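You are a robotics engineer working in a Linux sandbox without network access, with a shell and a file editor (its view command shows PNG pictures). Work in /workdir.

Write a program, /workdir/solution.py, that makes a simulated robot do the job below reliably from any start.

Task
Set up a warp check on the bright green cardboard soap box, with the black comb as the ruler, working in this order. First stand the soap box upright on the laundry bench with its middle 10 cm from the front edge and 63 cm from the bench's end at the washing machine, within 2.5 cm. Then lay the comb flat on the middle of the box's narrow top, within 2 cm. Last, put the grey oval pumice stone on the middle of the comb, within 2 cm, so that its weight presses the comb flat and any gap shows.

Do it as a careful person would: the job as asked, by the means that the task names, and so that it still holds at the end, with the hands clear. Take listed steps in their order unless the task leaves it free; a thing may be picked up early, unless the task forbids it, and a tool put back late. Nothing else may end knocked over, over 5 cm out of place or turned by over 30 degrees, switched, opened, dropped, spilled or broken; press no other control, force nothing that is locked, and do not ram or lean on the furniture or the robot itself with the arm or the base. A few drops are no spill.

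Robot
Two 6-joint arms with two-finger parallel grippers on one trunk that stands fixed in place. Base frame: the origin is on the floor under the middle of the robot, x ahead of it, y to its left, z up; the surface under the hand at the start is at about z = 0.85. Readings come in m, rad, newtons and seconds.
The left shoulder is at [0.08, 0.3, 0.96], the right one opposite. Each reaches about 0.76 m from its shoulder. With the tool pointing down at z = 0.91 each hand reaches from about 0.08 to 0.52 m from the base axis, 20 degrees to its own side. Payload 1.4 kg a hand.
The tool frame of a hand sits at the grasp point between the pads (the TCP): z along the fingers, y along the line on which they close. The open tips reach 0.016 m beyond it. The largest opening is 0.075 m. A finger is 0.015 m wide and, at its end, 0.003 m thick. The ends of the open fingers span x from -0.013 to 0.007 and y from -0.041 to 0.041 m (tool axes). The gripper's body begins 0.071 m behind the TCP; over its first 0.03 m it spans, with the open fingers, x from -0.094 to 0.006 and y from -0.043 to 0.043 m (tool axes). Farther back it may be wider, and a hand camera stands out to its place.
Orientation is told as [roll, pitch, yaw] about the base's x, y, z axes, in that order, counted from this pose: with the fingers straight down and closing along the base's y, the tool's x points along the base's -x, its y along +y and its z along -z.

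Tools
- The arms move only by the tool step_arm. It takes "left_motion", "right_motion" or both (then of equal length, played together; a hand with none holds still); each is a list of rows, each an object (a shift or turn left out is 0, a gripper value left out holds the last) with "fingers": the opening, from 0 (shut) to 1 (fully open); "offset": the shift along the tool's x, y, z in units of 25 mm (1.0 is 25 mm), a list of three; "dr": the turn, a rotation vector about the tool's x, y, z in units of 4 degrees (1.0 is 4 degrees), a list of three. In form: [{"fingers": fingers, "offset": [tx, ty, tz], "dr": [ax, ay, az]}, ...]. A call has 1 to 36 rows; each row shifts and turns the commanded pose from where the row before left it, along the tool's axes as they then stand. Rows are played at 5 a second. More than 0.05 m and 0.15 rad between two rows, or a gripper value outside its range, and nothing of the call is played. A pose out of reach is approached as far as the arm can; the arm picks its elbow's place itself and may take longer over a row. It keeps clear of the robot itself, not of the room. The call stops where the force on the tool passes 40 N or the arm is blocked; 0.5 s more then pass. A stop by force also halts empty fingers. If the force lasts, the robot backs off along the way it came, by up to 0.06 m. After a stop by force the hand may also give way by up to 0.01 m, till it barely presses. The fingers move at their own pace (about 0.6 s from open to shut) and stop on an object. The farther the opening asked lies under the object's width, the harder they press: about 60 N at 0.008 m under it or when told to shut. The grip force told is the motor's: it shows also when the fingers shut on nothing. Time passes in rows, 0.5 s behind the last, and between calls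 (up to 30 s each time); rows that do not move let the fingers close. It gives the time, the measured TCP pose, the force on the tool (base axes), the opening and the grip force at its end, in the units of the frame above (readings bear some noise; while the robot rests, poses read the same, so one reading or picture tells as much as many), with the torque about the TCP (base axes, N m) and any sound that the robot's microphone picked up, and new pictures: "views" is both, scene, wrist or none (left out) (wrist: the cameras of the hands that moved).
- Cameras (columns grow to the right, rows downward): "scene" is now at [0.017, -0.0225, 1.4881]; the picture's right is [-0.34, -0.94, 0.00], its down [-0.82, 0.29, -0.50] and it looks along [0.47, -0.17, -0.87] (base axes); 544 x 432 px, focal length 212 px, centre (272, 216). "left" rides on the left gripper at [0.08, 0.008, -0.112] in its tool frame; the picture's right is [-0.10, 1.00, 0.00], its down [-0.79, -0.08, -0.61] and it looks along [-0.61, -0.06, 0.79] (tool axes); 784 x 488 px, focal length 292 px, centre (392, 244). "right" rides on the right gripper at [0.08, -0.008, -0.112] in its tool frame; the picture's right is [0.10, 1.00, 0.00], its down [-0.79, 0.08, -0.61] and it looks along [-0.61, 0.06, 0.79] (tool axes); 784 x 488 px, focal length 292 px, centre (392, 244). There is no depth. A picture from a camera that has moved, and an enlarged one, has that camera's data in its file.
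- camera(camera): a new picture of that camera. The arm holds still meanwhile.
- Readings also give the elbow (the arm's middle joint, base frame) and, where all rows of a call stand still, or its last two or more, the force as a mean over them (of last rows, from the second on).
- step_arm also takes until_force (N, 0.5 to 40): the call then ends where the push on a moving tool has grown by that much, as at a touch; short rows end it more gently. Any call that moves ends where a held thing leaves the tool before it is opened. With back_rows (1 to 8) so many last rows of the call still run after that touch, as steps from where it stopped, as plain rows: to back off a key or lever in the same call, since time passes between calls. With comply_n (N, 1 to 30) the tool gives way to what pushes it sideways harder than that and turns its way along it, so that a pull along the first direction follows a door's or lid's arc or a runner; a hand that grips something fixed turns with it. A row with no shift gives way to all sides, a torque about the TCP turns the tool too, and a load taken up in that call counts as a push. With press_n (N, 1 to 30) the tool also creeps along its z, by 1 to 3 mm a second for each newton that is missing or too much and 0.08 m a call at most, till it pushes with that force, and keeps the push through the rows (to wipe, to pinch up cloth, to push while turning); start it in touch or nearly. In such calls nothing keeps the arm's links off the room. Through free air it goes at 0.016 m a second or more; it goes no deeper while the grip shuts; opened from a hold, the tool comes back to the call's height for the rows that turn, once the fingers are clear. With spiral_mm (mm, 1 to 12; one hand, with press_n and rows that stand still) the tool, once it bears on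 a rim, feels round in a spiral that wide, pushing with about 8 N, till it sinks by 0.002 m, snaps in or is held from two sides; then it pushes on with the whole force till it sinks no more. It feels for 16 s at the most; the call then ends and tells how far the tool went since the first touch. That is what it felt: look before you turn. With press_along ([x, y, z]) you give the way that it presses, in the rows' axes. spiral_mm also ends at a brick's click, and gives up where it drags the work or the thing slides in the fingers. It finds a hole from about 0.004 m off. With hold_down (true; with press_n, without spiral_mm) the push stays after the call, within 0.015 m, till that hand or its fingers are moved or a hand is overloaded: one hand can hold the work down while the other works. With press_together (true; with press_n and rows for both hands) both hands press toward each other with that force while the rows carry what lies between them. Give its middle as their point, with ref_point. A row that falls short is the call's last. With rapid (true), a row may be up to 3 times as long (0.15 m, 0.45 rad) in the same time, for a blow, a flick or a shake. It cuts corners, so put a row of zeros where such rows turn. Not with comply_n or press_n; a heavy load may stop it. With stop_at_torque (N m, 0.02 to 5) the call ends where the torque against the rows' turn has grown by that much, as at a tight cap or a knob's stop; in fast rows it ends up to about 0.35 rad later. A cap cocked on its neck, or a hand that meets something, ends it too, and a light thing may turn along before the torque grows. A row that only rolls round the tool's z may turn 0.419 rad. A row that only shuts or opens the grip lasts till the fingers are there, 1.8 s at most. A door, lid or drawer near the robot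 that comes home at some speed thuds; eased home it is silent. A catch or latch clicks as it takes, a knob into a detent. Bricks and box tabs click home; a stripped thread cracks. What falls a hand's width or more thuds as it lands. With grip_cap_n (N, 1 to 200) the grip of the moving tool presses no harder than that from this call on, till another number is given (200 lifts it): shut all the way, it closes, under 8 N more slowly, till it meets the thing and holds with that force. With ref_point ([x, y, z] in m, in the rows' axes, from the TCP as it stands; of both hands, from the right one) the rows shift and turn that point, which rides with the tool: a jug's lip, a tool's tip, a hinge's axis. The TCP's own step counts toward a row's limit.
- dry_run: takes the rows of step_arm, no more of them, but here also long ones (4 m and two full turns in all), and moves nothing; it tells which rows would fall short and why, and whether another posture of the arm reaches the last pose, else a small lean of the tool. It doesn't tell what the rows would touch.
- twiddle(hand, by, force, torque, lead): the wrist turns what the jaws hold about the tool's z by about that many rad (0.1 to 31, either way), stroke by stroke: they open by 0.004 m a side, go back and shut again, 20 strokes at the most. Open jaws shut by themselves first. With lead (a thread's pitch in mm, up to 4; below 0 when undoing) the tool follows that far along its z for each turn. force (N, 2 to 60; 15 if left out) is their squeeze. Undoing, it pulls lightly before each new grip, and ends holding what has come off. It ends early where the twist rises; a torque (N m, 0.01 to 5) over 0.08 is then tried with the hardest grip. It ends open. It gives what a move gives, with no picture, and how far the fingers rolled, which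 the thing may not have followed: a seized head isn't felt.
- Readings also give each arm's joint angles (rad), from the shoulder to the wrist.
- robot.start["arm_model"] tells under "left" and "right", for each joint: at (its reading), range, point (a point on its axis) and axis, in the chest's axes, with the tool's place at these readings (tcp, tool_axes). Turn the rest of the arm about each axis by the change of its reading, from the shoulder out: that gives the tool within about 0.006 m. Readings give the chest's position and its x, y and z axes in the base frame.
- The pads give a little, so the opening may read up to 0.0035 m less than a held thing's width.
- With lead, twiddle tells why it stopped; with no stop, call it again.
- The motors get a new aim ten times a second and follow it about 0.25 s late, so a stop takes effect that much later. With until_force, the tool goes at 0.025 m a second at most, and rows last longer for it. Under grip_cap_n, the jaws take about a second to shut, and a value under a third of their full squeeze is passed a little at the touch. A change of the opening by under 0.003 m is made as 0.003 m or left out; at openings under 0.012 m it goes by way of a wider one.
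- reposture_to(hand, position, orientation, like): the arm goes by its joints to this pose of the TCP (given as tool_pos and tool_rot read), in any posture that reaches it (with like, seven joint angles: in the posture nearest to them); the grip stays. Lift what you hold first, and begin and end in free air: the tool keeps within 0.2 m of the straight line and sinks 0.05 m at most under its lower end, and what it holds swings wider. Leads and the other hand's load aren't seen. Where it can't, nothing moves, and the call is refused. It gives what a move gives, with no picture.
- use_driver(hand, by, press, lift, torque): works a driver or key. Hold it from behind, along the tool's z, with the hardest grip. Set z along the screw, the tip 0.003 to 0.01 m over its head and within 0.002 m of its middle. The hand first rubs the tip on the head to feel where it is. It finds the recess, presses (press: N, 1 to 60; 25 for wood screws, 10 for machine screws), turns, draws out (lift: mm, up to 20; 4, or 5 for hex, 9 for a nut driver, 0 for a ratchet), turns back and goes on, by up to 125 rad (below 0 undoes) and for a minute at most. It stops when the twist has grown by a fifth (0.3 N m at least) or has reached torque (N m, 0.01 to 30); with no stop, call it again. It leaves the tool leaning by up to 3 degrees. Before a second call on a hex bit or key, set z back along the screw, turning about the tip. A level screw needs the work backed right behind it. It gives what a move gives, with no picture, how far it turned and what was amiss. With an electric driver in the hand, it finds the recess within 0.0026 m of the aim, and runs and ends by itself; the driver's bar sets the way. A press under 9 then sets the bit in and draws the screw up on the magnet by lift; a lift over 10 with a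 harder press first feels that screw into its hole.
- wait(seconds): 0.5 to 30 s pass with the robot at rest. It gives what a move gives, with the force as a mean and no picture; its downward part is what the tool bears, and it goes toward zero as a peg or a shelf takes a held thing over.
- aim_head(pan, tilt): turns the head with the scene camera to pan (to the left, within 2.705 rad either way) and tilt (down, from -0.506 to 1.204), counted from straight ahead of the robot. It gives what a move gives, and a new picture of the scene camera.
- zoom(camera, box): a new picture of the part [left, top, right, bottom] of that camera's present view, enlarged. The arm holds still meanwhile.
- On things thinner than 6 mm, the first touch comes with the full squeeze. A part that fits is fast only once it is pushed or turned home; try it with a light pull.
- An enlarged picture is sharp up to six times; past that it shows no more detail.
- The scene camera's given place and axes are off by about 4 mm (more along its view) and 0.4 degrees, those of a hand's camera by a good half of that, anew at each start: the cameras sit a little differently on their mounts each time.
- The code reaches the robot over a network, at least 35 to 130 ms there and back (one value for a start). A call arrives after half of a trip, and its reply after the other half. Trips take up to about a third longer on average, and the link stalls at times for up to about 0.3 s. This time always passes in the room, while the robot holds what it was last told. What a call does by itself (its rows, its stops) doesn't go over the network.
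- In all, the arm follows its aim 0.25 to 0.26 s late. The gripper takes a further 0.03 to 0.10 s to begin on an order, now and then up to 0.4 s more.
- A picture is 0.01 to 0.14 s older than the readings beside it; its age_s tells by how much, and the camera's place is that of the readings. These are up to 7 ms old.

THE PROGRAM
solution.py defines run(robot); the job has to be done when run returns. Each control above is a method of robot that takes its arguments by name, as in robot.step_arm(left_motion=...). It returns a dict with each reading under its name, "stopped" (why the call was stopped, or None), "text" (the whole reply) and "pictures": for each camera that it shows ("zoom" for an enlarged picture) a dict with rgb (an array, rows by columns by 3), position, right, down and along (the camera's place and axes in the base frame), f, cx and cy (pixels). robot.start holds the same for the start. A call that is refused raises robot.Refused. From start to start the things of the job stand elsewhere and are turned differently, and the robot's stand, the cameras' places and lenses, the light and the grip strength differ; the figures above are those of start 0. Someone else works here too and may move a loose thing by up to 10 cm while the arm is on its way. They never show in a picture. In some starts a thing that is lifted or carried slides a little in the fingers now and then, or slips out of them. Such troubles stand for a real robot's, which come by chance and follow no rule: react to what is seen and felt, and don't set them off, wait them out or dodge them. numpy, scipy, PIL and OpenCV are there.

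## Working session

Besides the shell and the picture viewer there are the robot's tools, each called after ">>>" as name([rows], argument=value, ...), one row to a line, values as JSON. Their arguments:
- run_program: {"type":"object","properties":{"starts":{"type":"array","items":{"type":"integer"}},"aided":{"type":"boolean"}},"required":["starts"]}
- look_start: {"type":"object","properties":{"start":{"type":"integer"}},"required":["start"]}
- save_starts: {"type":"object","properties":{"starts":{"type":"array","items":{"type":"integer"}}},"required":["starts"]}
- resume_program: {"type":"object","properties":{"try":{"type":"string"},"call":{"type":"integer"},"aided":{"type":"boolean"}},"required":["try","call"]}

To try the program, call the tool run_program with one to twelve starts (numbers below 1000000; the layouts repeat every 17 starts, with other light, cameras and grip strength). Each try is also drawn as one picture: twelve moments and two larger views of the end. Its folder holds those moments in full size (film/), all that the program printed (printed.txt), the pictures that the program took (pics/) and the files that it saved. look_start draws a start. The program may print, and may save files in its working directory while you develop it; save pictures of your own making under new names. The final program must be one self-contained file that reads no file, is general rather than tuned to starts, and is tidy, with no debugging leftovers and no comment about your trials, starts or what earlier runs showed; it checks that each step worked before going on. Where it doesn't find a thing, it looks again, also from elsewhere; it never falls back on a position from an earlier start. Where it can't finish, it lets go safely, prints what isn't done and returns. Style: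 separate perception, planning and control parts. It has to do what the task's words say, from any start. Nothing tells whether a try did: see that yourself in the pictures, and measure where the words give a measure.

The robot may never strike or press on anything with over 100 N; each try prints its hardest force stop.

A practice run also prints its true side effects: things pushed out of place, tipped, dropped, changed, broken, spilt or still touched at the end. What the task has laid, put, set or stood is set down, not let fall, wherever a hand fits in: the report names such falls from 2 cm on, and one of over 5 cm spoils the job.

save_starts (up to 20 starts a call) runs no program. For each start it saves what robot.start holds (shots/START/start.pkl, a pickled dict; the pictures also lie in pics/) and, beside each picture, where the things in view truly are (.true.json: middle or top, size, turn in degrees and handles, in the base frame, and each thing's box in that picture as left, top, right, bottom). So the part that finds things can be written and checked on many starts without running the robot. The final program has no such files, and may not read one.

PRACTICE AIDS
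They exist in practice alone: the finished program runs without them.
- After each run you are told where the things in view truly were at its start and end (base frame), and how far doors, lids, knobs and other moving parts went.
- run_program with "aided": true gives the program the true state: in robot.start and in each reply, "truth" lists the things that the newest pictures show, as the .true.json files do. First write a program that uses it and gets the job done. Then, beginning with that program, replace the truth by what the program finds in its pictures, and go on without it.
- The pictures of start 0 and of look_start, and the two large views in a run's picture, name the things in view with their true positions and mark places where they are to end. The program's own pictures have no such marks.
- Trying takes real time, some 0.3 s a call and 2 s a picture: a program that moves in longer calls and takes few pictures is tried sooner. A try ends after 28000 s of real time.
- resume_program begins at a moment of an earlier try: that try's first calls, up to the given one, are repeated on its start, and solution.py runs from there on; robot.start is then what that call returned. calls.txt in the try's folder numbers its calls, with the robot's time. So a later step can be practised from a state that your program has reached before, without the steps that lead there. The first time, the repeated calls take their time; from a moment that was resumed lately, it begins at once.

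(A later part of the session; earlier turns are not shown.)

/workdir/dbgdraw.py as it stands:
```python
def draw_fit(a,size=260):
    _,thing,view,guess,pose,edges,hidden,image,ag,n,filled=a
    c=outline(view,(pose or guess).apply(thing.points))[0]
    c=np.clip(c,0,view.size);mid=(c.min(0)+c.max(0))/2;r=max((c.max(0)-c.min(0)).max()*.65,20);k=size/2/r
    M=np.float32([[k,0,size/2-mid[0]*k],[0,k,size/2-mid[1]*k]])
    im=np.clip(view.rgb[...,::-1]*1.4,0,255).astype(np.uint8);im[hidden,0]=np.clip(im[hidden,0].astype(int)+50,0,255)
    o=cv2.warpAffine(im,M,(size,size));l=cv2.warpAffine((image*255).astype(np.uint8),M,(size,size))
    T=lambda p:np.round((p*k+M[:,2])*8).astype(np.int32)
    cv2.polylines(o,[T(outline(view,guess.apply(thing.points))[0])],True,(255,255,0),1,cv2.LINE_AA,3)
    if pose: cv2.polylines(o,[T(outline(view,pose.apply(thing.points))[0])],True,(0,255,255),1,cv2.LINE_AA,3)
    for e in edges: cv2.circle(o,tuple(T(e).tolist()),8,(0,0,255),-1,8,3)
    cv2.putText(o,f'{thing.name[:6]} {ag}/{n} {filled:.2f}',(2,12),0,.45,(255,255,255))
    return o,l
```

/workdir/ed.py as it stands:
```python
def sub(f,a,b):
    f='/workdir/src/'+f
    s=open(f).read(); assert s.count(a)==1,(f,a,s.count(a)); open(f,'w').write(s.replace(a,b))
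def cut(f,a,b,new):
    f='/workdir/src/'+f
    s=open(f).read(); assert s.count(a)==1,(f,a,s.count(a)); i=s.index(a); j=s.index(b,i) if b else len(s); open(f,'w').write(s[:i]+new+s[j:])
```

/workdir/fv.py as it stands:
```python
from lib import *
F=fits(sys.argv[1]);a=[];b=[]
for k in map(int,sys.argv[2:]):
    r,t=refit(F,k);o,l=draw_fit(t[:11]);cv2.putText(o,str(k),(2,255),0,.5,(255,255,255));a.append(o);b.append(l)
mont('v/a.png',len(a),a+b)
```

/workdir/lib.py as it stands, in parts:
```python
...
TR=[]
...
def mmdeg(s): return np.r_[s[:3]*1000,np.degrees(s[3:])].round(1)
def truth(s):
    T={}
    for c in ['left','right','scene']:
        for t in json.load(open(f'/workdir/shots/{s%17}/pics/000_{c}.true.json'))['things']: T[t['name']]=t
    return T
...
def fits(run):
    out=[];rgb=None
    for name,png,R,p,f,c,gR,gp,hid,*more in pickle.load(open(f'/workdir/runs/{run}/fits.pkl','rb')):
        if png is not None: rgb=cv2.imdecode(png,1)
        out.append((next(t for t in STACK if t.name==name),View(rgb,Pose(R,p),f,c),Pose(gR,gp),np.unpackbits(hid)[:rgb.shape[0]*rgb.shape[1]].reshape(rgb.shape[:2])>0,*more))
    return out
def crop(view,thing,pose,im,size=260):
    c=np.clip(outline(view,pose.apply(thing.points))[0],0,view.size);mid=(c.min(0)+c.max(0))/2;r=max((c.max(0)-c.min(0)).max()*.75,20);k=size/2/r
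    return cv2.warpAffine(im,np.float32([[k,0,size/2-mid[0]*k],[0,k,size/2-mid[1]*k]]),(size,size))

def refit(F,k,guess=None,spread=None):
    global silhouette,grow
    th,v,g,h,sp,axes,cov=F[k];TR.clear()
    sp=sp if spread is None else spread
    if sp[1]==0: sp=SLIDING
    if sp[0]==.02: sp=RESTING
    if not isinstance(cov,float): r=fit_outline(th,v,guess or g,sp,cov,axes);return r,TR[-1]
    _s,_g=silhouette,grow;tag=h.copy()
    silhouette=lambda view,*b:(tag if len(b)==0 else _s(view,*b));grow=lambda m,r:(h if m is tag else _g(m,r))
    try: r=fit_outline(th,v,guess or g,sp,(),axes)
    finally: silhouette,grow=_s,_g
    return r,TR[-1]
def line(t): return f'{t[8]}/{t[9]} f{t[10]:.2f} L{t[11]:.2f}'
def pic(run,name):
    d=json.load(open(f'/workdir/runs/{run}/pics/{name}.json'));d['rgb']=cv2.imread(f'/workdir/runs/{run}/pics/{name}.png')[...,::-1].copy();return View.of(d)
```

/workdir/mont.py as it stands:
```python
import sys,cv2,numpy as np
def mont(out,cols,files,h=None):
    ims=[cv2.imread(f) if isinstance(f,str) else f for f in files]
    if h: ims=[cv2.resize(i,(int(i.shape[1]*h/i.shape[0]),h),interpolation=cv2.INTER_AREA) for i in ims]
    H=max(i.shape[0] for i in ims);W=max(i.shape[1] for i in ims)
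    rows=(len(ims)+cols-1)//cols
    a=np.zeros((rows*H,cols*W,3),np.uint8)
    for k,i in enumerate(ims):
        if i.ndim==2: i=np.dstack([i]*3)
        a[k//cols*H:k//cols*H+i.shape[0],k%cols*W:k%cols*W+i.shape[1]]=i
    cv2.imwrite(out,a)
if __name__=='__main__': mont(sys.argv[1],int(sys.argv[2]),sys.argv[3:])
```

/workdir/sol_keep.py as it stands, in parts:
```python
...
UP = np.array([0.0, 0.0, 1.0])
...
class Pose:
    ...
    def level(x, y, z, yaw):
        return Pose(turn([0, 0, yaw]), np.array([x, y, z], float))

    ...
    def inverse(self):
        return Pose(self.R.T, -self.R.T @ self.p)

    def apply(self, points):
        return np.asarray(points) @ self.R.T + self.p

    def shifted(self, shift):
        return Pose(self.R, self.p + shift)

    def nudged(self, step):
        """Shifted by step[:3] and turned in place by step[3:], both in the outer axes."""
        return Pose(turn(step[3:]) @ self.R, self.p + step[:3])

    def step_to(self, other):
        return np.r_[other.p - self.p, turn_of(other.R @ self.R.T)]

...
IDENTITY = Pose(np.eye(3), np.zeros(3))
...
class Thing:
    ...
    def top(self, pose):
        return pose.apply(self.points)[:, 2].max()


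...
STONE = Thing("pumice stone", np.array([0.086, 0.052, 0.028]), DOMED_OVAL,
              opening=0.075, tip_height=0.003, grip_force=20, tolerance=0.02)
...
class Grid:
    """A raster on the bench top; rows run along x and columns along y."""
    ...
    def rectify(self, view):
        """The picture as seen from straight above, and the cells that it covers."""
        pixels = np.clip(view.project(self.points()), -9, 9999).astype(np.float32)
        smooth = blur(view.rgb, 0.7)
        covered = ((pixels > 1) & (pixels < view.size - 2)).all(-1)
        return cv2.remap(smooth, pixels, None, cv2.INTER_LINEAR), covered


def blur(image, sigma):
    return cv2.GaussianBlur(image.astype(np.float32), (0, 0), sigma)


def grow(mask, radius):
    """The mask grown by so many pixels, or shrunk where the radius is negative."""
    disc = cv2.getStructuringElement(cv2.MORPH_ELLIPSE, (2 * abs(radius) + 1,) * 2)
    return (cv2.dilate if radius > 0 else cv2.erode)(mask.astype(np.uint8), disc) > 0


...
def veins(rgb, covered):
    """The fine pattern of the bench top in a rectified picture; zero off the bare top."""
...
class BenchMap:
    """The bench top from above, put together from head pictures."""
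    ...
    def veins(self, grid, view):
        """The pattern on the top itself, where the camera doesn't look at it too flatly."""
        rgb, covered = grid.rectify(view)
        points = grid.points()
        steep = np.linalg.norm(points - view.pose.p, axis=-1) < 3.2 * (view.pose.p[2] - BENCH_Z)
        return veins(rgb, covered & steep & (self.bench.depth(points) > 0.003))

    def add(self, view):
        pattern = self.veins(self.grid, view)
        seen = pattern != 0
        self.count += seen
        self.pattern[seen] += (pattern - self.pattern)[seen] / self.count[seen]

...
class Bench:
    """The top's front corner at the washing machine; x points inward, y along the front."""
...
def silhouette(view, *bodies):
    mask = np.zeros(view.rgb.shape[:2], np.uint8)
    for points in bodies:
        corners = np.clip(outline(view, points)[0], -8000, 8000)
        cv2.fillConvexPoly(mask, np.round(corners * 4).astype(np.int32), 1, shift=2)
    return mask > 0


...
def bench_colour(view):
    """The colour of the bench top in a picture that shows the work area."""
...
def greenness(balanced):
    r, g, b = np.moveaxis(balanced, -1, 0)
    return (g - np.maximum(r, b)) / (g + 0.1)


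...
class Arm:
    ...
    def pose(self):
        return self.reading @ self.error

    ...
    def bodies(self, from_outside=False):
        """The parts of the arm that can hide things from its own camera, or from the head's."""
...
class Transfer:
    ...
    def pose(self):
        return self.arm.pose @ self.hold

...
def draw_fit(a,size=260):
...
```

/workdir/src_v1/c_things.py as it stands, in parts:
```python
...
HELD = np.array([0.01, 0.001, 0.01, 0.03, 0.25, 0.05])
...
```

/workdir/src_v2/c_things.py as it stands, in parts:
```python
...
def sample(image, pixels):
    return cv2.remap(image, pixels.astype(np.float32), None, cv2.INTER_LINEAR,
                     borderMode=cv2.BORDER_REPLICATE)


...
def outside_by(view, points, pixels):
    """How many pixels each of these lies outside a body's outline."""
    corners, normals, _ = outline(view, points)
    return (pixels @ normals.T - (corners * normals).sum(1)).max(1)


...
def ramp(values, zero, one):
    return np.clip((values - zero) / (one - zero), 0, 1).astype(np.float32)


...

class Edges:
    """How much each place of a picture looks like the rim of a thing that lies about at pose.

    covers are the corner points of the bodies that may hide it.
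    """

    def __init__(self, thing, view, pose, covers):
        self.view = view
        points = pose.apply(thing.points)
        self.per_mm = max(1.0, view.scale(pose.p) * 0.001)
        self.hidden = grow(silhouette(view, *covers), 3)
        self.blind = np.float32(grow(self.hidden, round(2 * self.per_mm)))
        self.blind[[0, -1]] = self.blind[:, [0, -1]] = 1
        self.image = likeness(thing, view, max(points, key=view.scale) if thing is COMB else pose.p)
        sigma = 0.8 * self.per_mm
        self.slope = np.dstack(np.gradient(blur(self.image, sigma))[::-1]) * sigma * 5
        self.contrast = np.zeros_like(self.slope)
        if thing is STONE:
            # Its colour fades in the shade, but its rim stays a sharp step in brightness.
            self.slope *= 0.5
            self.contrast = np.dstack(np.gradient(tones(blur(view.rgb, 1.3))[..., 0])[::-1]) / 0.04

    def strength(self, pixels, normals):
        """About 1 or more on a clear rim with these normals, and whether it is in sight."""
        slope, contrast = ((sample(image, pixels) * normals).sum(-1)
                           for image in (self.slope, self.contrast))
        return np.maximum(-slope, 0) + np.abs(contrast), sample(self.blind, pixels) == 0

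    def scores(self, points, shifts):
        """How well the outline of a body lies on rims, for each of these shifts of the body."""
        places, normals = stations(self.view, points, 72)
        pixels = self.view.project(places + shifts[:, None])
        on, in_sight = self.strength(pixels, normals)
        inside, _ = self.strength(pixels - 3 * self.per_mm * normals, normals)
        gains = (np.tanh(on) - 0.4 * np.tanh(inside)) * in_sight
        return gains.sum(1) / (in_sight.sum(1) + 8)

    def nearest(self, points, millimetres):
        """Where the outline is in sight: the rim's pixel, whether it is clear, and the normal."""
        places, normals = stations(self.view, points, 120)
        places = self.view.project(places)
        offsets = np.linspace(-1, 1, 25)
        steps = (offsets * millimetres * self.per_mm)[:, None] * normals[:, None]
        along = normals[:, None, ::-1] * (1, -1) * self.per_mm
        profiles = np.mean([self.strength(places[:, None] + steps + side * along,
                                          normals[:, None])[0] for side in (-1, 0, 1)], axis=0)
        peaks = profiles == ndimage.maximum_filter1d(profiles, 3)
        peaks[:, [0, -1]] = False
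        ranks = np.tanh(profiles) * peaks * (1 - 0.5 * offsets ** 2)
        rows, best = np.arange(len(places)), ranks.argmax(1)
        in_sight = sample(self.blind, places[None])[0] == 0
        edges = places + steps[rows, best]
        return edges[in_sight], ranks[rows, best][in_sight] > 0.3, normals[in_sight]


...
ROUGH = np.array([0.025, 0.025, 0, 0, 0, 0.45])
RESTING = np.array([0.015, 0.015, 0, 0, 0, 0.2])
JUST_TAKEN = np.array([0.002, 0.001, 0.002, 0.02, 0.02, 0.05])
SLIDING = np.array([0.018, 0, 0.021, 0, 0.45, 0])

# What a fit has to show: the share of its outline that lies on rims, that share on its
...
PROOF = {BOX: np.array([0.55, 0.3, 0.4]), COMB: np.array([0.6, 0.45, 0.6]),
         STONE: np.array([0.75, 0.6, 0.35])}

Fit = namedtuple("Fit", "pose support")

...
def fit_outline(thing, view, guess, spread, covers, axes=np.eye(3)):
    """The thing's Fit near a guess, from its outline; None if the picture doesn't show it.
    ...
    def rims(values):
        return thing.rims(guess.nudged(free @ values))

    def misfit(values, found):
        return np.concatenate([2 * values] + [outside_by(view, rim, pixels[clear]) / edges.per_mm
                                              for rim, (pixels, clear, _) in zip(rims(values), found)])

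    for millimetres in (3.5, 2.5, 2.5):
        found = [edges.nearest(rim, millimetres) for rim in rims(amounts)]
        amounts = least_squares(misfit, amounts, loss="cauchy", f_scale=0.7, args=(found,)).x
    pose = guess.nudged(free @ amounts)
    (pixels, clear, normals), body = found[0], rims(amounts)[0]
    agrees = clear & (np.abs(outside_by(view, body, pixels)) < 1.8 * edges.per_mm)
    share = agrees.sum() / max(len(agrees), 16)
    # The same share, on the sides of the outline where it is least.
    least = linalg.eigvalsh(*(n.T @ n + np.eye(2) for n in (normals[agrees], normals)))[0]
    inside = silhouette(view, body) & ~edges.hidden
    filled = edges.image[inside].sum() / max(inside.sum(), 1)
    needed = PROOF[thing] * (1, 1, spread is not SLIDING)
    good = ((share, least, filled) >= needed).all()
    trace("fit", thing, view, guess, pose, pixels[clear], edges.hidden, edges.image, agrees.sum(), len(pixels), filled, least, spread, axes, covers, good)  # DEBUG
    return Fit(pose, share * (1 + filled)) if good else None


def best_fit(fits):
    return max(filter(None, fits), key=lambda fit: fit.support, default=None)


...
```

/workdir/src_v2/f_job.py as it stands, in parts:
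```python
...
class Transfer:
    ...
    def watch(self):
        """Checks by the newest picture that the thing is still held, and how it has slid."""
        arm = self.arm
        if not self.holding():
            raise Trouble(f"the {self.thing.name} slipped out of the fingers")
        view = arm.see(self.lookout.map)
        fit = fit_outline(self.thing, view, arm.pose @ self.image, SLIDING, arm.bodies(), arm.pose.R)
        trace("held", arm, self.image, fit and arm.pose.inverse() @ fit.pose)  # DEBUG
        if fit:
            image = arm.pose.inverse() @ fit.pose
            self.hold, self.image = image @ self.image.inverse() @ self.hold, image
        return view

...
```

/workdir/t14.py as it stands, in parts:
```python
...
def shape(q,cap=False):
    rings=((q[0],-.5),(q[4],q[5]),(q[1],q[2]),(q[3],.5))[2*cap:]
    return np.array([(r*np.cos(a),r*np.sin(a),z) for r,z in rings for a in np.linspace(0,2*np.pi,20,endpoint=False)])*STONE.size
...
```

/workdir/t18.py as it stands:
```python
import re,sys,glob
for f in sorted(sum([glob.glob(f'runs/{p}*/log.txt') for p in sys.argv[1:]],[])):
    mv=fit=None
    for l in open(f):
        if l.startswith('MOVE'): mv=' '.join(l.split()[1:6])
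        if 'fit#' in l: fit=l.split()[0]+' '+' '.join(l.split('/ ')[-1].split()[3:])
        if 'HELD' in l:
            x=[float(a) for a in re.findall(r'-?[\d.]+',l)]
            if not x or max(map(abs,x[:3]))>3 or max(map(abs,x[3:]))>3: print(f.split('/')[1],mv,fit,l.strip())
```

```bash
cd /workdir && python3 fv.py 009_start6 65 66 67 68 && cp v/a.png v/b.png && python3 fv.py 009_start15 46 47 50 51 && cp v/a.png v/c.png && python3 fv.py 009_start14 58 59 60 && python3 - <<'E'
import cv2,numpy as np
a=[cv2.imread(f'/workdir/v/{n}.png')[:260] for n in 'bca']
W=max(x.shape[1] for x in a)
cv2.imwrite('/workdir/v/a.png',np.vstack([np.pad(x,((0,0),(0,W-x.shape[1]),(0,0))) for x in a]))
E
grep -E "fit#6[5-9]|RELEASE|WORLD" runs/009_start6/log.txt | tail -9 | cut -c1-150; grep -E "WORLD" runs/009_start14/log.txt | tail -3 | cut -c1-100
```

```text
   fit#65 pumice stone f292 -0.0 0.0 0.5 / 0.1 -0.8 0.0 85/95 0.74 L0.84 
   fit#66 pumice stone f292 8.8 0.5 -15.1 / -0.1 4.2 0.1 88/109 0.89 L0.74 
   fit#67 pumice stone f292 0.5 0.0 -0.2 / -0.0 -0.7 -0.0 84/109 0.89 L0.66 
   fit#68 pumice stone f292 -0.2 -0.0 -0.1 / -0.0 0.0 0.0 91/110 0.90 L0.76 
 RELEASE off -0.3 0.9 1.7 / 0.4 -0.0 -0.1
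   fit#69 pumice stone f1264 -2.9 -3.5 0.0 / 0.0 0.0 -10.5 119/120 0.89 L0.98 
WORLD pumi [0.4196, -0.009, 0.864] y-10.3 miss inf; comb [0.4504, -0.1471, 0.91] y-0.7 miss 1.3; soap [0.4515, -0.1464, 0.879] y-1.2 miss 1.8; 10
 RELEASE off -0.0 -0.7 1.7 / 0.3 0.2 0.2
WORLD pumi [0.4524, -0.1472, 0.926] y-0.1 miss 1.8; comb [0.4506, -0.1473, 0.91] y-0.7 miss 3.1; soap [0.4527, -0.1495, 0.879] y-5.1 miss 4.9; 10
WORLD pumi [0.4284, -0.0688, 0.864] y-6.2 miss inf; comb [0.4478, -0.1937, 0.91] y0.3 miss 0.5; soap
WORLD pumi [0.4826, -0.0462, 0.864] y-5.8 miss inf; comb [0.4478, -0.1937, 0.91] y0.3 miss 0.5; soap
WORLD pumi [0.4482, -0.194, 0.926] y1.0 miss 0.4; comb [0.4479, -0.1943, 0.91] y0.8 miss 1.0; soap [
```

View /workdir/v/a.png

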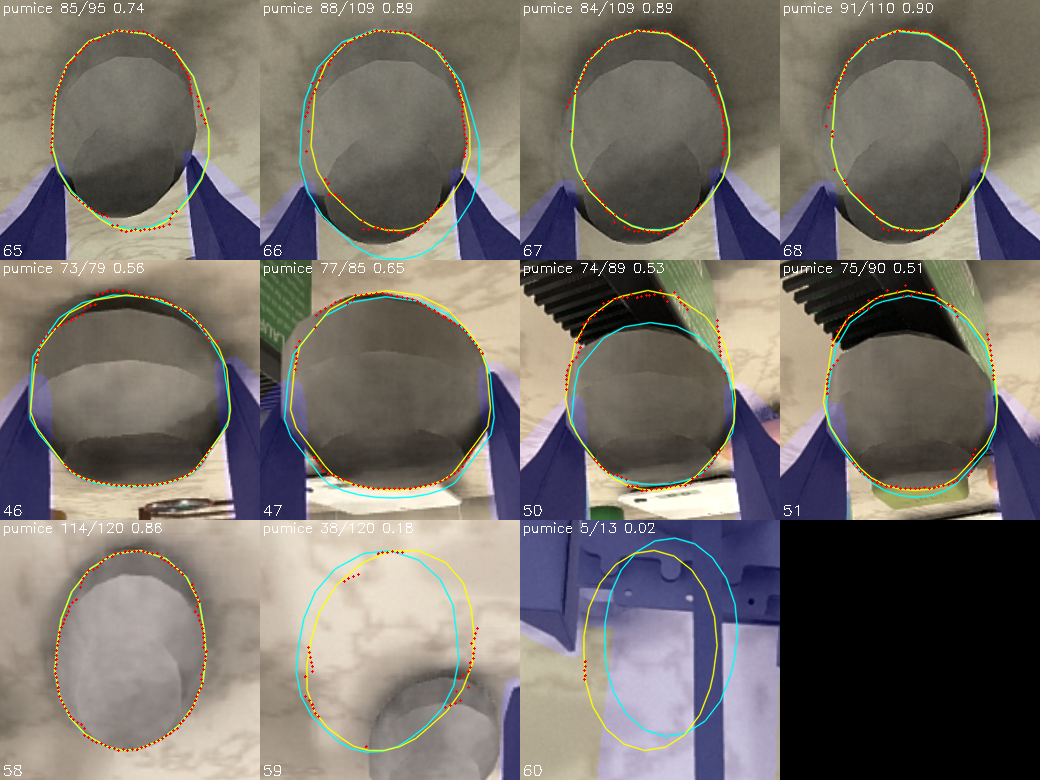

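```bash
cd /workdir && sed -n 169,236p runs/009_start6/log.txt | grep -v HELD | cut -c1-125 | grep -v "^bare"; grep -c FAILED runs/009*/log.txt
```

```text
  play l t161.9 n22 at [0.4128, 0.1426, 0.8833] lag -2.4 0.2 -6.4 / 0.8 1.2 -0.1 F[2.8, -2.4, -1.3] w0.0509 g16.9 
   see l err 8.9 16.9 -16.0 / 2.5 2.7 1.7 shift None None FAILED
   fit#48 pumice stone f292 -8.5 0.6 -1.2 / 0.1 1.9 0.0 77/77 0.35 L1.00 
  play l t164.8 n8 at [0.414, 0.2142, 0.8857] lag -1.6 -0.3 -5.0 / 0.2 1.0 -0.2 F[1.8, -0.8, -1.8] w0.0509 g17.1 
   see l err 8.4 17.3 -15.9 / 2.3 2.9 1.7 shift None None FAILED
   fit#49 pumice stone f292 0.1 0.0 -0.2 / 0.0 0.0 0.0 77/77 0.21 L1.00 
  play l t166.6 n4 at [0.4097, 0.2154, 0.9004] lag -3.9 1.1 -8.2 / 0.4 1.3 -0.1 F[0.3, -0.3, -3.6] w0.0509 g16.5 
   see l err 5.9 5.6 -14.8 / 0.7 3.6 1.4 shift None (46, 40) 
   fit#50 pumice stone f292 1.7 -0.0 0.1 / 0.0 0.1 -0.0 77/77 0.25 L1.00 
  play l t168.9 n4 at [0.4116, 0.2133, 0.9045] lag -2.2 -1.3 -3.8 / 0.3 1.5 -0.3 F[2.7, -2.1, 0.6] w0.0509 g16.9 
   see l err 6.0 4.2 -15.2 / 0.5 3.6 1.4 shift None (36, 34) 
   fit#51 pumice stone f292 -0.2 0.0 -0.0 / -0.0 -0.0 -0.0 78/78 0.12 L1.00 
  play l t170.9 n4 at [0.4071, 0.2117, 0.9182] lag -3.9 0.1 -8.5 / 0.4 1.2 -0.2 F[0.6, -0.2, -2.8] w0.0509 g16.6 
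   see l err 5.8 5.5 -15.1 / 0.6 3.6 1.6 shift None (102, 96) 
   fit#52 pumice stone f292 -0.1 0.0 -0.1 / -0.0 -0.0 -0.0 78/78 0.15 L1.00 
  play l t173.5 n6 at [0.4129, 0.2141, 0.892] lag -1.4 -0.4 1.1 / -0.0 0.5 -0.3 F[-1.1, -1.2, 2.4] w0.0509 g17.4 
   see l err 6.4 5.4 -14.9 / 0.5 3.6 1.6 shift None (18, 17) FAILED
   fit#53 pumice stone f292 -0.1 0.0 -0.1 / -0.0 -0.1 -0.0 78/78 0.05 L1.00 
  play l t176.2 n5 at [0.4135, 0.2138, 0.8678] lag -0.8 -0.7 0.6 / -0.0 0.1 -0.2 F[-1.2, 0.5, 3.8] w0.0509 g16.9 
  play l t177.7 n3 at [0.4136, 0.2139, 0.8678] lag -0.7 -0.6 0.6 / -0.0 0.1 -0.2 F[-2.5, -0.3, 1.8] w0.0638 g0.0 
  play l t179.9 n8 at [0.3887, 0.2144, 0.9043] lag -0.9 0.4 -3.5 / 0.3 0.3 -0.1 F[1.1, 0.6, -1.6] w0.0638 g0.1 
PRINT Looking again: the pumice stone didn't get down to its place.
  play l t184.6 n20 at [0.0861, 0.5184, 0.9844] lag -0.5 -0.2 -0.6 / 0.3 0.1 -0.1 F[1.0, -1.2, -1.1] w0.0638 g0.1 
   fit#54 pumice stone f1206 -4.6 -0.1 0.0 / 0.0 0.0 0.9 115/120 0.77 L0.94 
   fit#55 comb f1229 0.1 0.1 0.0 / 0.0 0.0 0.1 108/120 0.93 L0.55 
   fit#56 soap box f1276 0.1 -0.0 0.0 / 0.0 0.0 -0.1 81/120 0.46 L0.43 
WORLD pumi [0.4171, 0.2139, 0.864] y0.4 miss inf; comb [0.4505, -0.1471, 0.91] y-0.6 miss 1.1; soap [0.4514, -0.1464, 0.879] 
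MOVE left pumice stone tilt 22 to [0.4225, -0.0055, 0.864] y0.2 merit 0.0
  play l t190.4 n19 at [0.3747, 0.2121, 0.9394] lag -1.0 -1.5 2.7 / -0.0 -0.4 -0.1 F[-1.0, -0.1, 0.4] w0.0749 g0.1 
   see l err -2.5 5.3 -16.0 / 1.2 3.6 1.0 shift [-1.2  1.5  2.4] (15, 12) FAILED
   fit#57 pumice stone f292 -16.3 -1.1 0.0 / 0.0 0.0 2.4 84/120 0.72 L0.60 BAD
   fit#58 pumice stone f1206 -0.2 0.1 0.0 / 0.0 0.0 1.1 56/56 0.93 L1.00 
  play l t193.5 n7 at [0.3924, 0.2152, 0.9046] lag -1.4 0.4 0.6 / 0.0 -0.0 -0.0 F[0.5, 0.0, 0.2] w0.0749 g0.0 
   see l err -2.9 5.3 -16.0 / 1.2 3.7 1.0 shift [-1.2  1.5  1.8] (21, 15) FAILED
   fit#59 pumice stone f292 -11.7 2.0 0.0 / 0.0 0.0 5.0 108/120 0.77 L0.88 
  play l t195.7 n5 at [0.3836, 0.2129, 0.9039] lag 0.9 0.3 -2.2 / -0.1 0.3 -0.4 F[3.9, -0.4, -0.4] w0.0749 g0.0 
   see l err -3.3 5.0 -16.0 / 0.9 3.8 1.0 shift [-1.1  1.4  2.1] (19, 13) FAILED
   fit#60 pumice stone f292 -7.3 -6.8 0.0 / 0.0 0.0 -3.5 77/120 0.69 L0.60 BAD
   fit#61 pumice stone f1195 11.2 2.5 0.0 / 0.0 0.0 6.0 27/30 0.96 L0.81 
  play l t198.8 n7 at [0.4088, 0.2164, 0.8772] lag -4.6 -1.2 -0.7 / -0.1 0.5 -0.5 F[-3.5, 0.1, -1.2] w0.0749 g0.0 
   see l err -3.8 4.7 -16.0 / 0.5 3.8 1.0 shift [-0.9  1.5  1.9] None FAILED
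   fit#62 pumice stone f292 -12.6 -3.5 0.0 / 0.0 0.0 -3.1 92/120 0.68 L0.66 
  play l t200.7 n4 at [0.4146, 0.2191, 0.8704] lag -4.9 -0.2 0.0 / -0.2 0.8 -0.1 F[-4.4, -1.0, -0.2] w0.0749 g0.1 
  play l t204.3 n7 at [0.419, 0.2183, 0.8714] lag -0.8 -0.9 1.1 / -0.3 -0.3 -0.2 F[-0.1, 0.9, 0.2] w0.0504 g16.7 
   see l err -3.5 4.6 -16.1 / 0.4 3.8 1.0 shift None None FAILED
   fit#63 pumice stone f292 -0.6 4.6 0.0 / 0.0 0.0 3.3 84/97 0.75 L0.85 
 GRASP off 4.1 0.2 1.7 / -0.1 -0.8 0.3 fit -0.4 4.6 0.1 / -1.3 -0.0 -3.0
   fit#64 pumice stone f292 0.5 0.0 -0.6 / -1.1 -0.2 0.3 86/96 0.75 L0.88 
  play l t208.1 n13 at [0.4305, 0.063, 0.8947] lag -1.4 1.8 0.3 / -0.2 0.3 0.1 F[-5.4, 5.8, -1.9] w0.0504 g16.6 
   see l err -2.9 5.0 -16.1 / 1.0 3.7 1.0 shift None None FAILED
   fit#65 pumice stone f292 -0.0 0.0 0.5 / 0.1 -0.8 0.0 85/95 0.74 L0.84 
  play l t210.9 n7 at [0.437, -0.0089, 0.895] lag -0.9 1.2 1.3 / -0.3 -0.0 0.1 F[-0.8, 2.7, 0.0] w0.0504 g16.3 
   see l err 7.6 14.1 -8.2 / 2.9 2.6 2.0 shift None (289, 282) 
   fit#66 pumice stone f292 8.8 0.5 -15.1 / -0.1 4.2 0.1 88/109 0.89 L0.74 
  play l t213.5 n5 at [0.428, -0.0091, 0.8873] lag -1.3 2.3 -8.0 / 0.7 1.3 -0.2 F[3.7, -3.7, 0.4] w0.0504 g16.8 
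runs/009_start10/log.txt:0
runs/009_start11/log.txt:0
runs/009_start13/log.txt:1
runs/009_start14/log.txt:0
runs/009_start15/log.txt:0
runs/009_start6/log.txt:10
runs/009_start8/log.txt:0
runs/009_start9/log.txt:0
```

```bash
cd /workdir && grep -n "190.4\|123.4" runs/009_start6/calls.txt; ls runs/009_start6/pics | grep left.png | tr '\n' ' '; cat > t19.py <<'E'
from lib import *
run='009_start6';T=truth(6);top=T['laundry bench']['top'];B=Bench(Pose.level(top[0]-.37,top[1]-.775,.85,0))
M=BenchMap(B)
for n in ['018_zoom','019_zoom','020_zoom']: M.add(pic(run,n))
F=fits(run);v=F[57][1]
x,y,_=v.pose.p+0.12*v.pose.R[:,2];g=Grid(x-.22,x+.22,y-.26,y+.26)
rgb,cov=g.rectify(v);P=lambda p:np.uint8(127+120*p)
z=pic(run,'020_zoom')
mont('v/a.png',3,[v.rgb[::2,::2,::-1].copy(),np.uint8(rgb[...,::-1]*cov[...,None]),P(M.veins(g,v)),z.rgb[...,::-1].copy(),np.uint8(g.rectify(z)[0][...,::-1]),P(M.crop(g))])
E
python3 t19.py
```

```text
66:66 123.4 s step_arm
93:93 190.4 s step_arm
000_left.png 002_left.png 081_left.png 084_left.png 085_left.png 086_left.png 089_left.png 090_left.png 092_left.png 093_left.png 094_left.png 096_left.png 097_left.png 098_left.png 100_left.png 101_left.png 102_left.png 103_left.png 105_left.png 115_left.png 117_left.png 118_left.png 121_left.png 123_left.png 124_left.png 126_left.png 127_left.png 128_left.png 
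```

View /workdir/v/a.png

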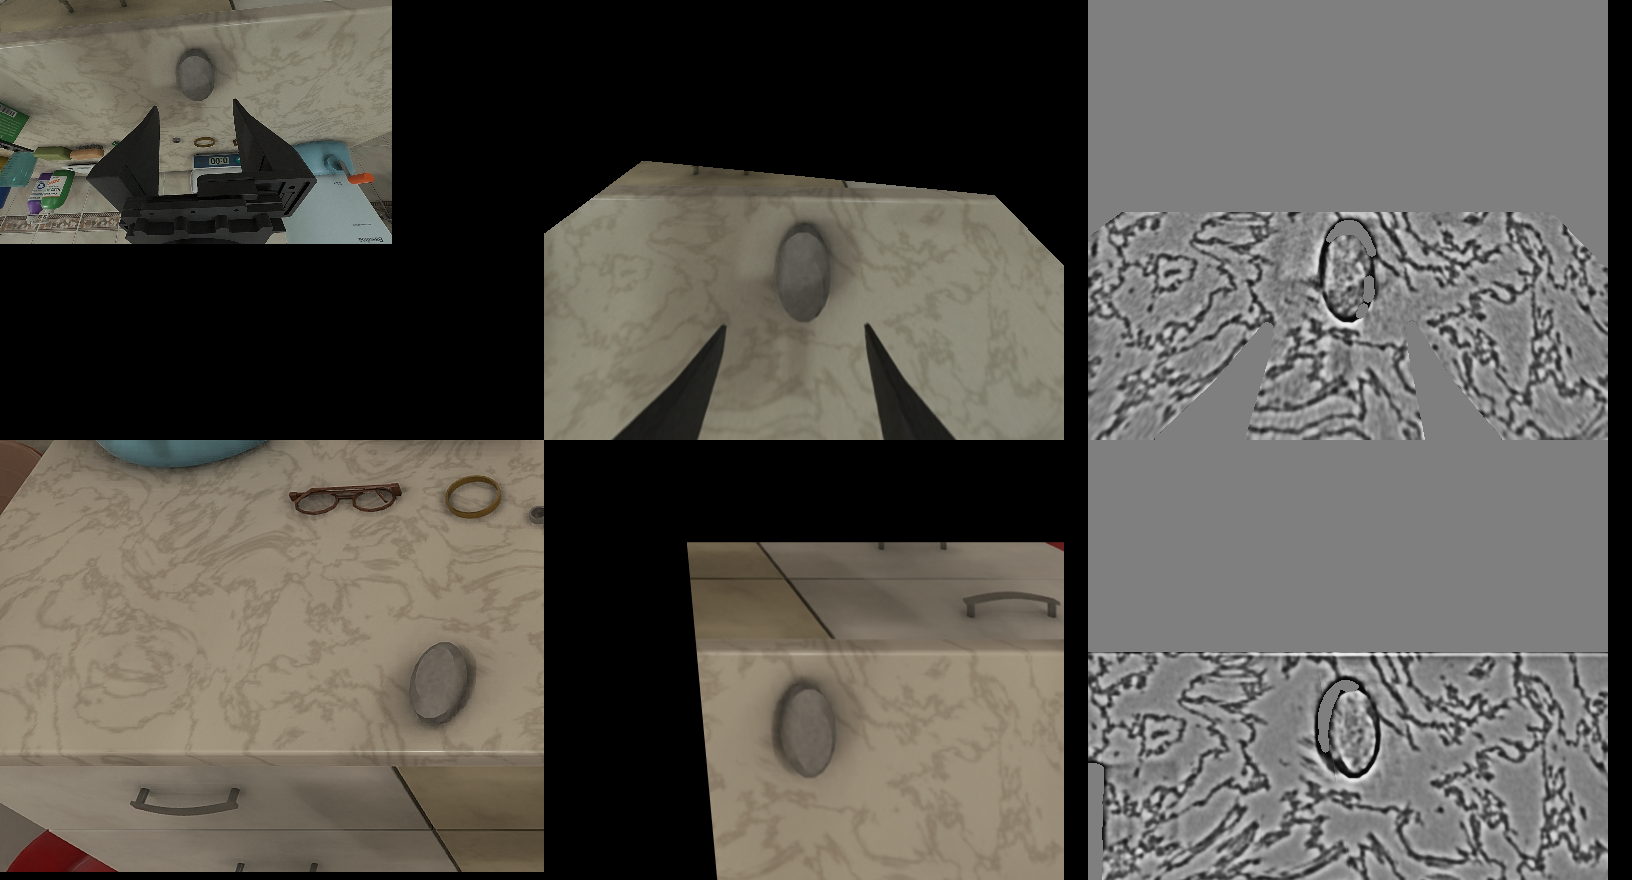

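```bash
cd /workdir
cat > t20.py <<'E'
from lib import *
for run in ['009_start6','009_start15','009_start13','009_start10','009_start8','007_start4','007_start3']:
    F=fits(run);rows=[]
    for k,(th,v,g,h,sp,axes,cov) in enumerate(F):
        if th is STONE and v.focal<300:
            r,t=refit(F,k)
            if r and t[8]>.93*t[9]:
                m=grow(silhouette(v,r.pose.apply(th.points)),-5)&~grow(t[6],3)
                b=blur((v.rgb+.5)/bench_colour(v),1.5)[m]
                rows.append(np.r_[np.percentile(b[:,1],[1,50,99]),np.percentile(np.log(b[:,0]/b[:,2]),[1,99]),np.percentile(greenness(b),99)])
    rows=np.array(rows);print(run,len(rows),'min',rows.min(0).round(2),'max',rows.max(0).round(2))
E
python3 t20.py
```

```text
009_start6 24 min [ 0.06  0.34  0.41 -0.12 -0.04 -0.03] max [ 0.51  0.74  0.82 -0.04  0.16  0.02]
009_start15 3 min [ 0.27  0.49  0.71 -0.08 -0.   -0.01] max [ 0.46  0.58  0.77 -0.08  0.03 -0.01]
009_start13 20 min [ 0.08  0.53  0.7  -0.1  -0.03 -0.03] max [ 0.55  0.74  0.84 -0.07  0.16  0.01]
009_start10 10 min [ 0.25  0.54  0.72 -0.11 -0.03 -0.02] max [ 0.46  0.67  0.78 -0.08 -0.   -0.01]
009_start8 21 min [ 0.2   0.54  0.7  -0.11 -0.05 -0.03] max [ 0.56  0.73  0.88 -0.07  0.04  0.01]
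007_start4 2 min [ 0.27  0.53  0.71 -0.09 -0.02 -0.01] max [ 0.44  0.59  0.73 -0.08  0.06 -0.  ]
007_start3 20 min [ 0.2   0.54  0.75 -0.11 -0.06 -0.03] max [ 0.51  0.72  0.85 -0.08  0.06  0.  ]
```

```bash
cd /workdir && python3 - <<'E'
from ed import *
sub('c_things.py','''        self.contrast = np.zeros_like(self.slope)
        if thing is STONE:
''','''        self.contrast = np.zeros_like(self.slope)
        self.foreign = np.zeros_like(self.image)
        if thing is STONE:
            self.foreign = 1 - greyness(view)
''')
sub('c_things.py','''class Edges:''','''def greyness(view):
    """For each pixel, from 0 to 1, whether the stone could look so in any light or shade."""
    balanced = blur((view.rgb + 0.5) / bench_colour(view), 1.5)
    r, g, b = np.moveaxis(balanced, -1, 0)
    return (ramp(g, 0.1, 0.2) * ramp(g, 0.98, 0.86) * ramp(greenness(balanced), 0.1, 0.04)
            * ramp(np.abs(np.log(r / b) + 0.04), 0.22, 0.14))


class Edges:''')
sub('c_things.py','''        inside, _ = self.strength(pixels - 3 * self.per_mm * normals, normals)
        gains = (np.tanh(on) - 0.4 * np.tanh(inside)) * in_sight
''','''        within = pixels - 3 * self.per_mm * normals
        inside, _ = self.strength(within, normals)
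        gains = (np.tanh(on) - 0.4 * np.tanh(inside) - sample(self.foreign, within)) * in_sight
''')
sub('c_things.py','''        ranks = np.tanh(profiles) * peaks * (1 - 0.5 * offsets ** 2)
''','''        foreign = sample(self.foreign, places[:, None] + steps - 2 * self.per_mm * normals[:, None])
        ranks = np.tanh(profiles) * peaks * (1 - 0.5 * offsets ** 2) * (1 - foreign)
''')
sub('c_things.py','''SLIDING = np.array([0.018, 0, 0.021, 0, 0.45, 0])
''','''SINKING = np.array([0.002, 0, 0.021, 0, 0.03, 0])
SWINGING = np.array([0.018, 0, 0.021, 0, 0.45, 0])
''')
sub('c_things.py','''Fit = namedtuple("Fit", "pose support")''','''Fit = namedtuple("Fit", "pose share filled")''')
cut('c_things.py','    def misfit(values, found):','    pose = guess.nudged(free @ amounts)','''    def misfit(values, found):
        gaps = np.concatenate([outside_by(view, rim, pixels[clear]) / edges.per_mm
                               for rim, (pixels, clear, _) in zip(rims(values), found)])
        return np.r_[3 * values, 0.7 * np.sign(gaps) * np.sqrt(np.log1p((gaps / 0.7) ** 2))]

    for millimetres in (3.5, 2.5, 2.5):
        found = [edges.nearest(rim, millimetres) for rim in rims(amounts)]
        amounts = least_squares(misfit, amounts, args=(found,), ftol=1e-4).x
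''')
sub('c_things.py','''    needed = PROOF[thing] * (1, 1, spread is not SLIDING)
''','''    # In the fingers, shade and the light from other things change the colours.
    needed = PROOF[thing] * (1, 1, spread is RESTING or spread is ROUGH)
''')
sub('c_things.py','''    return Fit(pose, share * (1 + filled)) if good else None''','''    return Fit(pose, share, filled) if good else None''')
sub('c_things.py','''    return max(filter(None, fits), key=lambda fit: fit.support, default=None)
''','''    return max(filter(None, fits), key=lambda fit: fit.share * (1 + fit.filled), default=None)


def fit_held(thing, view, guess, covers):
    """The Fit of a thing in the fingers. It is taken to swing only if that fits much better."""
    sunk, swung = (fit_outline(thing, view, guess, spread, covers, guess.R)
                   for spread in (SINKING, SWINGING))
    return swung if swung and (not sunk or swung.share > sunk.share + 0.1) else sunk
''')
sub('f_job.py','fit = fit_outline(self.thing, view, arm.pose @ self.image, SLIDING, arm.bodies(), arm.pose.R)','fit = fit_held(self.thing, view, arm.pose @ self.image, arm.bodies())')
s=open('lib.py').read().replace("    if sp[1]==0: sp=SLIDING\n    if sp[0]==.02: sp=RESTING\n","    if sp[0]==.02: sp=RESTING\n    sp=next((q for q in (RESTING,ROUGH) if np.allclose(q,sp)),sp)\n");open('lib.py','w').write(s)
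E
cat > t12.py <<'E'
from lib import *
# chain replay of in-hand fits (runs >= 009), with a synthetic sink of the guess in the second column
for run in sys.argv[1:]:
    F=fits(run);seen=None
    for k,(th,v,g,h,sp,axes,cov) in enumerate(F):
        if sp[1]==.001:
            r,t=refit(F,k);ref=cur=v.pose.inverse()@(r.pose if r else g);print(f'\n{run} #{k} {th.name[:4]} {np.degrees(np.arccos(-axes[2,2])):.0f} TAKEN',mmdeg(g.step_to(t[4])).tolist(),line(t),end=' ')
        elif sp[1]==0 and v.rgb is not seen:
            seen=v.rgb;g0=v.pose@ref;o=[]
            for lift in (0,.011):
                r=fit_held(th,v,(v.pose@cur).shifted(lift*UP),cov)
                if r and lift==0: nxt=v.pose.inverse()@r.pose
                o.append(r and mmdeg(IDENTITY.step_to(g0.inverse()@r.pose))[[0,2,4]])
            if o[0] is not None: cur=nxt
            if o[0] is None or o[1] is None or abs(o[0]).max()>2 or abs(o[0]-o[1]).max()>2: print(f'[#{k}',*o,end='] ')
            else: print('.',end='')
E
time python3 t12.py 009_start6 009_start15 009_start13 009_start14 009_start10
```

```text
009_start6 #10 soap 21 TAKEN [0.3, 0.0, -0.4, -0.1, 0.1, 0.0] 67/67 f0.98 L1.00 ......
009_start6 #24 comb 23 TAKEN [0.4, 0.0, -1.2, -0.1, 0.1, -0.0] 91/94 f0.98 L0.95 .....
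009_start6 #40 pumi 42 TAKEN [-0.2, 0.0, -0.1, 0.5, 0.2, -0.4] 78/81 f0.51 L0.95 ..[#44 [12.3 -1.9 -0.5] [-6.1  0.6 12.7]] [#45 [12. -2.  0.] [13.4 -2.3 -0.2]] [#46 [13.9 -1.5  6.1] [ 7.3 -2.2 12.6]] [#47 [25.6 -4.1 13.9] [24.8 -1.   6.8]] [#48 [26.3 -4.1 13.9] [25.6 -4.  13.9]] [#49 [26.2 -4.  13.9] [25.8 -4.  13.9]] [#50 [26.3 -4.1 13.9] [25.6 -4.  13.9]] [#51 [26.5 -4.2 13.9] [26.1 -4.1 13.9]] [#52 None [ 3.1 -0.6 12.3]] [#53 [26.6 -4.1 13.8] [26.4 -4.1 13.8]] 
009_start6 #64 pumi 23 TAKEN [0.2, -0.0, -0.4, -0.1, 0.1, -0.0] 77/97 f0.75 L0.73 [#65 [ 10.5 -18.9   5.8] [ 0.6 -1.4  0.8]] [#66 [ 10.9 -19.4   5.7] None] [#67 [ 10.4 -18.5   5.3] [  9.6 -17.    4.9]] [#68 [  9.4 -15.2   2.7] [ 10.6 -19.3   5.8]] 
009_start6 #76 pumi 22 TAKEN [0.2, -0.0, -0.2, 0.1, 0.1, -0.0] 78/80 f0.85 L0.95 .....
009_start15 #9 soap 35 TAKEN [0.5, 0.0, -0.5, -0.1, 0.1, 0.0] 67/67 f0.98 L1.00 ......
009_start15 #31 comb 22 TAKEN [0.5, 0.2, -1.4, -0.2, 0.1, 0.1] 94/96 f0.98 L0.97 ......
009_start15 #46 pumi 36 TAKEN [0.2, -0.0, -0.1, 0.5, 0.4, -0.4] 67/81 f0.56 L0.80 [#47 [ 4.3 -4.5 -0.9] [ 4.2 -4.4 -0.9]] [#49 [ 4.  -4.1 -1.2] [ 3.9 -4.1 -1.1]] [#50 [ 3.7 -4.1 -1.2] [ 3.6 -4.1 -1.2]] [#51 [ 3.2 -4.2 -0.6] [ 2.5 -4.  -0.4]] 
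009_start13 #13 soap 36 TAKEN [0.2, 0.0, -0.3, 0.0, 0.0, -0.0] 77/77 f0.98 L1.00 ......
009_start13 #28 comb 23 TAKEN [0.3, 0.1, -1.1, -0.2, 0.2, 0.0] 92/94 f0.98 L0.97 ......
009_start13 #43 pumi 22 TAKEN [0.3, -0.0, -0.4, 0.1, 0.3, 0.1] 82/82 f0.76 L1.00 .....
009_start13 #65 pumi 42 TAKEN [0.4, -0.1, -0.4, 0.4, 0.2, -0.3] 69/79 f0.67 L0.87 ....[#71 [ 1.5 -0.2 -0.3] [-9.8  1.6 11. ]] [#72 None [-9.6  1.6 11. ]] 
009_start14 #10 soap 22 TAKEN [0.3, 0.0, -0.5, 0.1, 0.1, -0.0] 71/74 f0.98 L0.90 ...[#14 [ 0.3 -4.  -0.1] [ 0.4 -4.  -0.1]] 
009_start14 #23 comb 22 TAKEN [0.4, 0.1, -1.1, -0.2, 0.2, -0.0] 90/93 f0.98 L0.95 ......
009_start14 #38 pumi 22 TAKEN [0.3, -0.0, -0.3, 0.1, 0.2, -0.0] 80/81 f0.73 L0.97 .....
009_start14 #51 pumi 22 TAKEN [0.2, -0.0, -0.2, -0.0, 0.2, -0.1] 80/81 f0.90 L0.97 
009_start14 #71 pumi 29 TAKEN [0.5, -0.0, -0.4, 0.2, 0.1, -0.2] 82/84 f0.90 L0.96 ......
009_start10 #9 soap 29 TAKEN [0.2, 0.1, -0.3, -0.1, 0.0, 0.1] 72/72 f0.98 L1.00 ......
009_start10 #24 comb 22 TAKEN [0.5, 0.1, -1.3, -0.2, 0.1, 0.0] 92/95 f0.98 L0.95 ......
009_start10 #39 pumi 36 TAKEN [0.8, -0.0, -0.4, 0.4, 0.1, -0.5] 79/81 f0.81 L0.96 .....
real	1m36.947s
user	1m32.290s
sys	0m1.403s
```

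```bash
cd /workdir && cat > t21.py <<'E'
from lib import *
# usage: run:takenIndex:k,k,.. -> sunk and swung fits from the taken reference
a=[];b=[];c=[]
for arg in sys.argv[1:]:
    run,k0,ks=arg.split(':');F=fits(run);r,t=refit(F,int(k0));ref=F[int(k0)][1].pose.inverse()@t[4]
    for k in map(int,ks.split(',')):
        th,v,g,h,sp,axes,cov=F[k];TR.clear();g=v.pose@ref;fit_held(th,v,g,cov)
        print(run,k,*[(mmdeg(IDENTITY.step_to(g.inverse()@t[4]))[[0,2,4]].tolist(),line(t)) for t in TR])
        a.append(draw_fit(TR[0][:11],240)[0]);b.append(draw_fit(TR[1][:11],240)[0]);t=list(TR[0][:11]);t[7]=greyness(v);c.append(draw_fit(t,240)[1])
mont('v/a.png',len(a),a+b+c)
E
python3 t21.py 009_start6:40:43,44,48 009_start13:65:71,72 009_start15:46:47 009_start6:64:65
```

```text
009_start6 43 ([0.9, 0.1, 0.1], '81/81 f0.42 L1.00') ([-2.2, -0.1, 8.8], '76/79 f0.43 L0.95')
009_start6 44 ([0.5, 0.1, 1.3], '60/81 f0.27 L0.68') ([12.0, -1.9, -0.5], '72/84 f0.28 L0.78')
009_start6 48 ([-1.0, -1.2, -1.1], '55/84 f0.27 L0.31') ([2.2, -0.3, 12.3], '77/77 f0.36 L1.00')
009_start13 71 ([0.2, -0.0, -0.0], '58/78 f0.61 L0.69') ([1.4, -0.2, -0.2], '61/79 f0.61 L0.72')
009_start13 72 ([0.2, 0.0, 0.0], '56/79 f0.61 L0.64') ([0.7, -0.1, -0.1], '56/79 f0.62 L0.64')
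009_start15 47 ([0.6, -3.4, 0.1], '65/85 f0.64 L0.65') ([4.3, -4.5, -0.9], '82/86 f0.65 L0.92')
009_start6 65 ([0.1, -0.0, -0.2], '69/97 f0.75 L0.65') ([10.5, -18.9, 5.8], '92/111 f0.87 L0.74')
```

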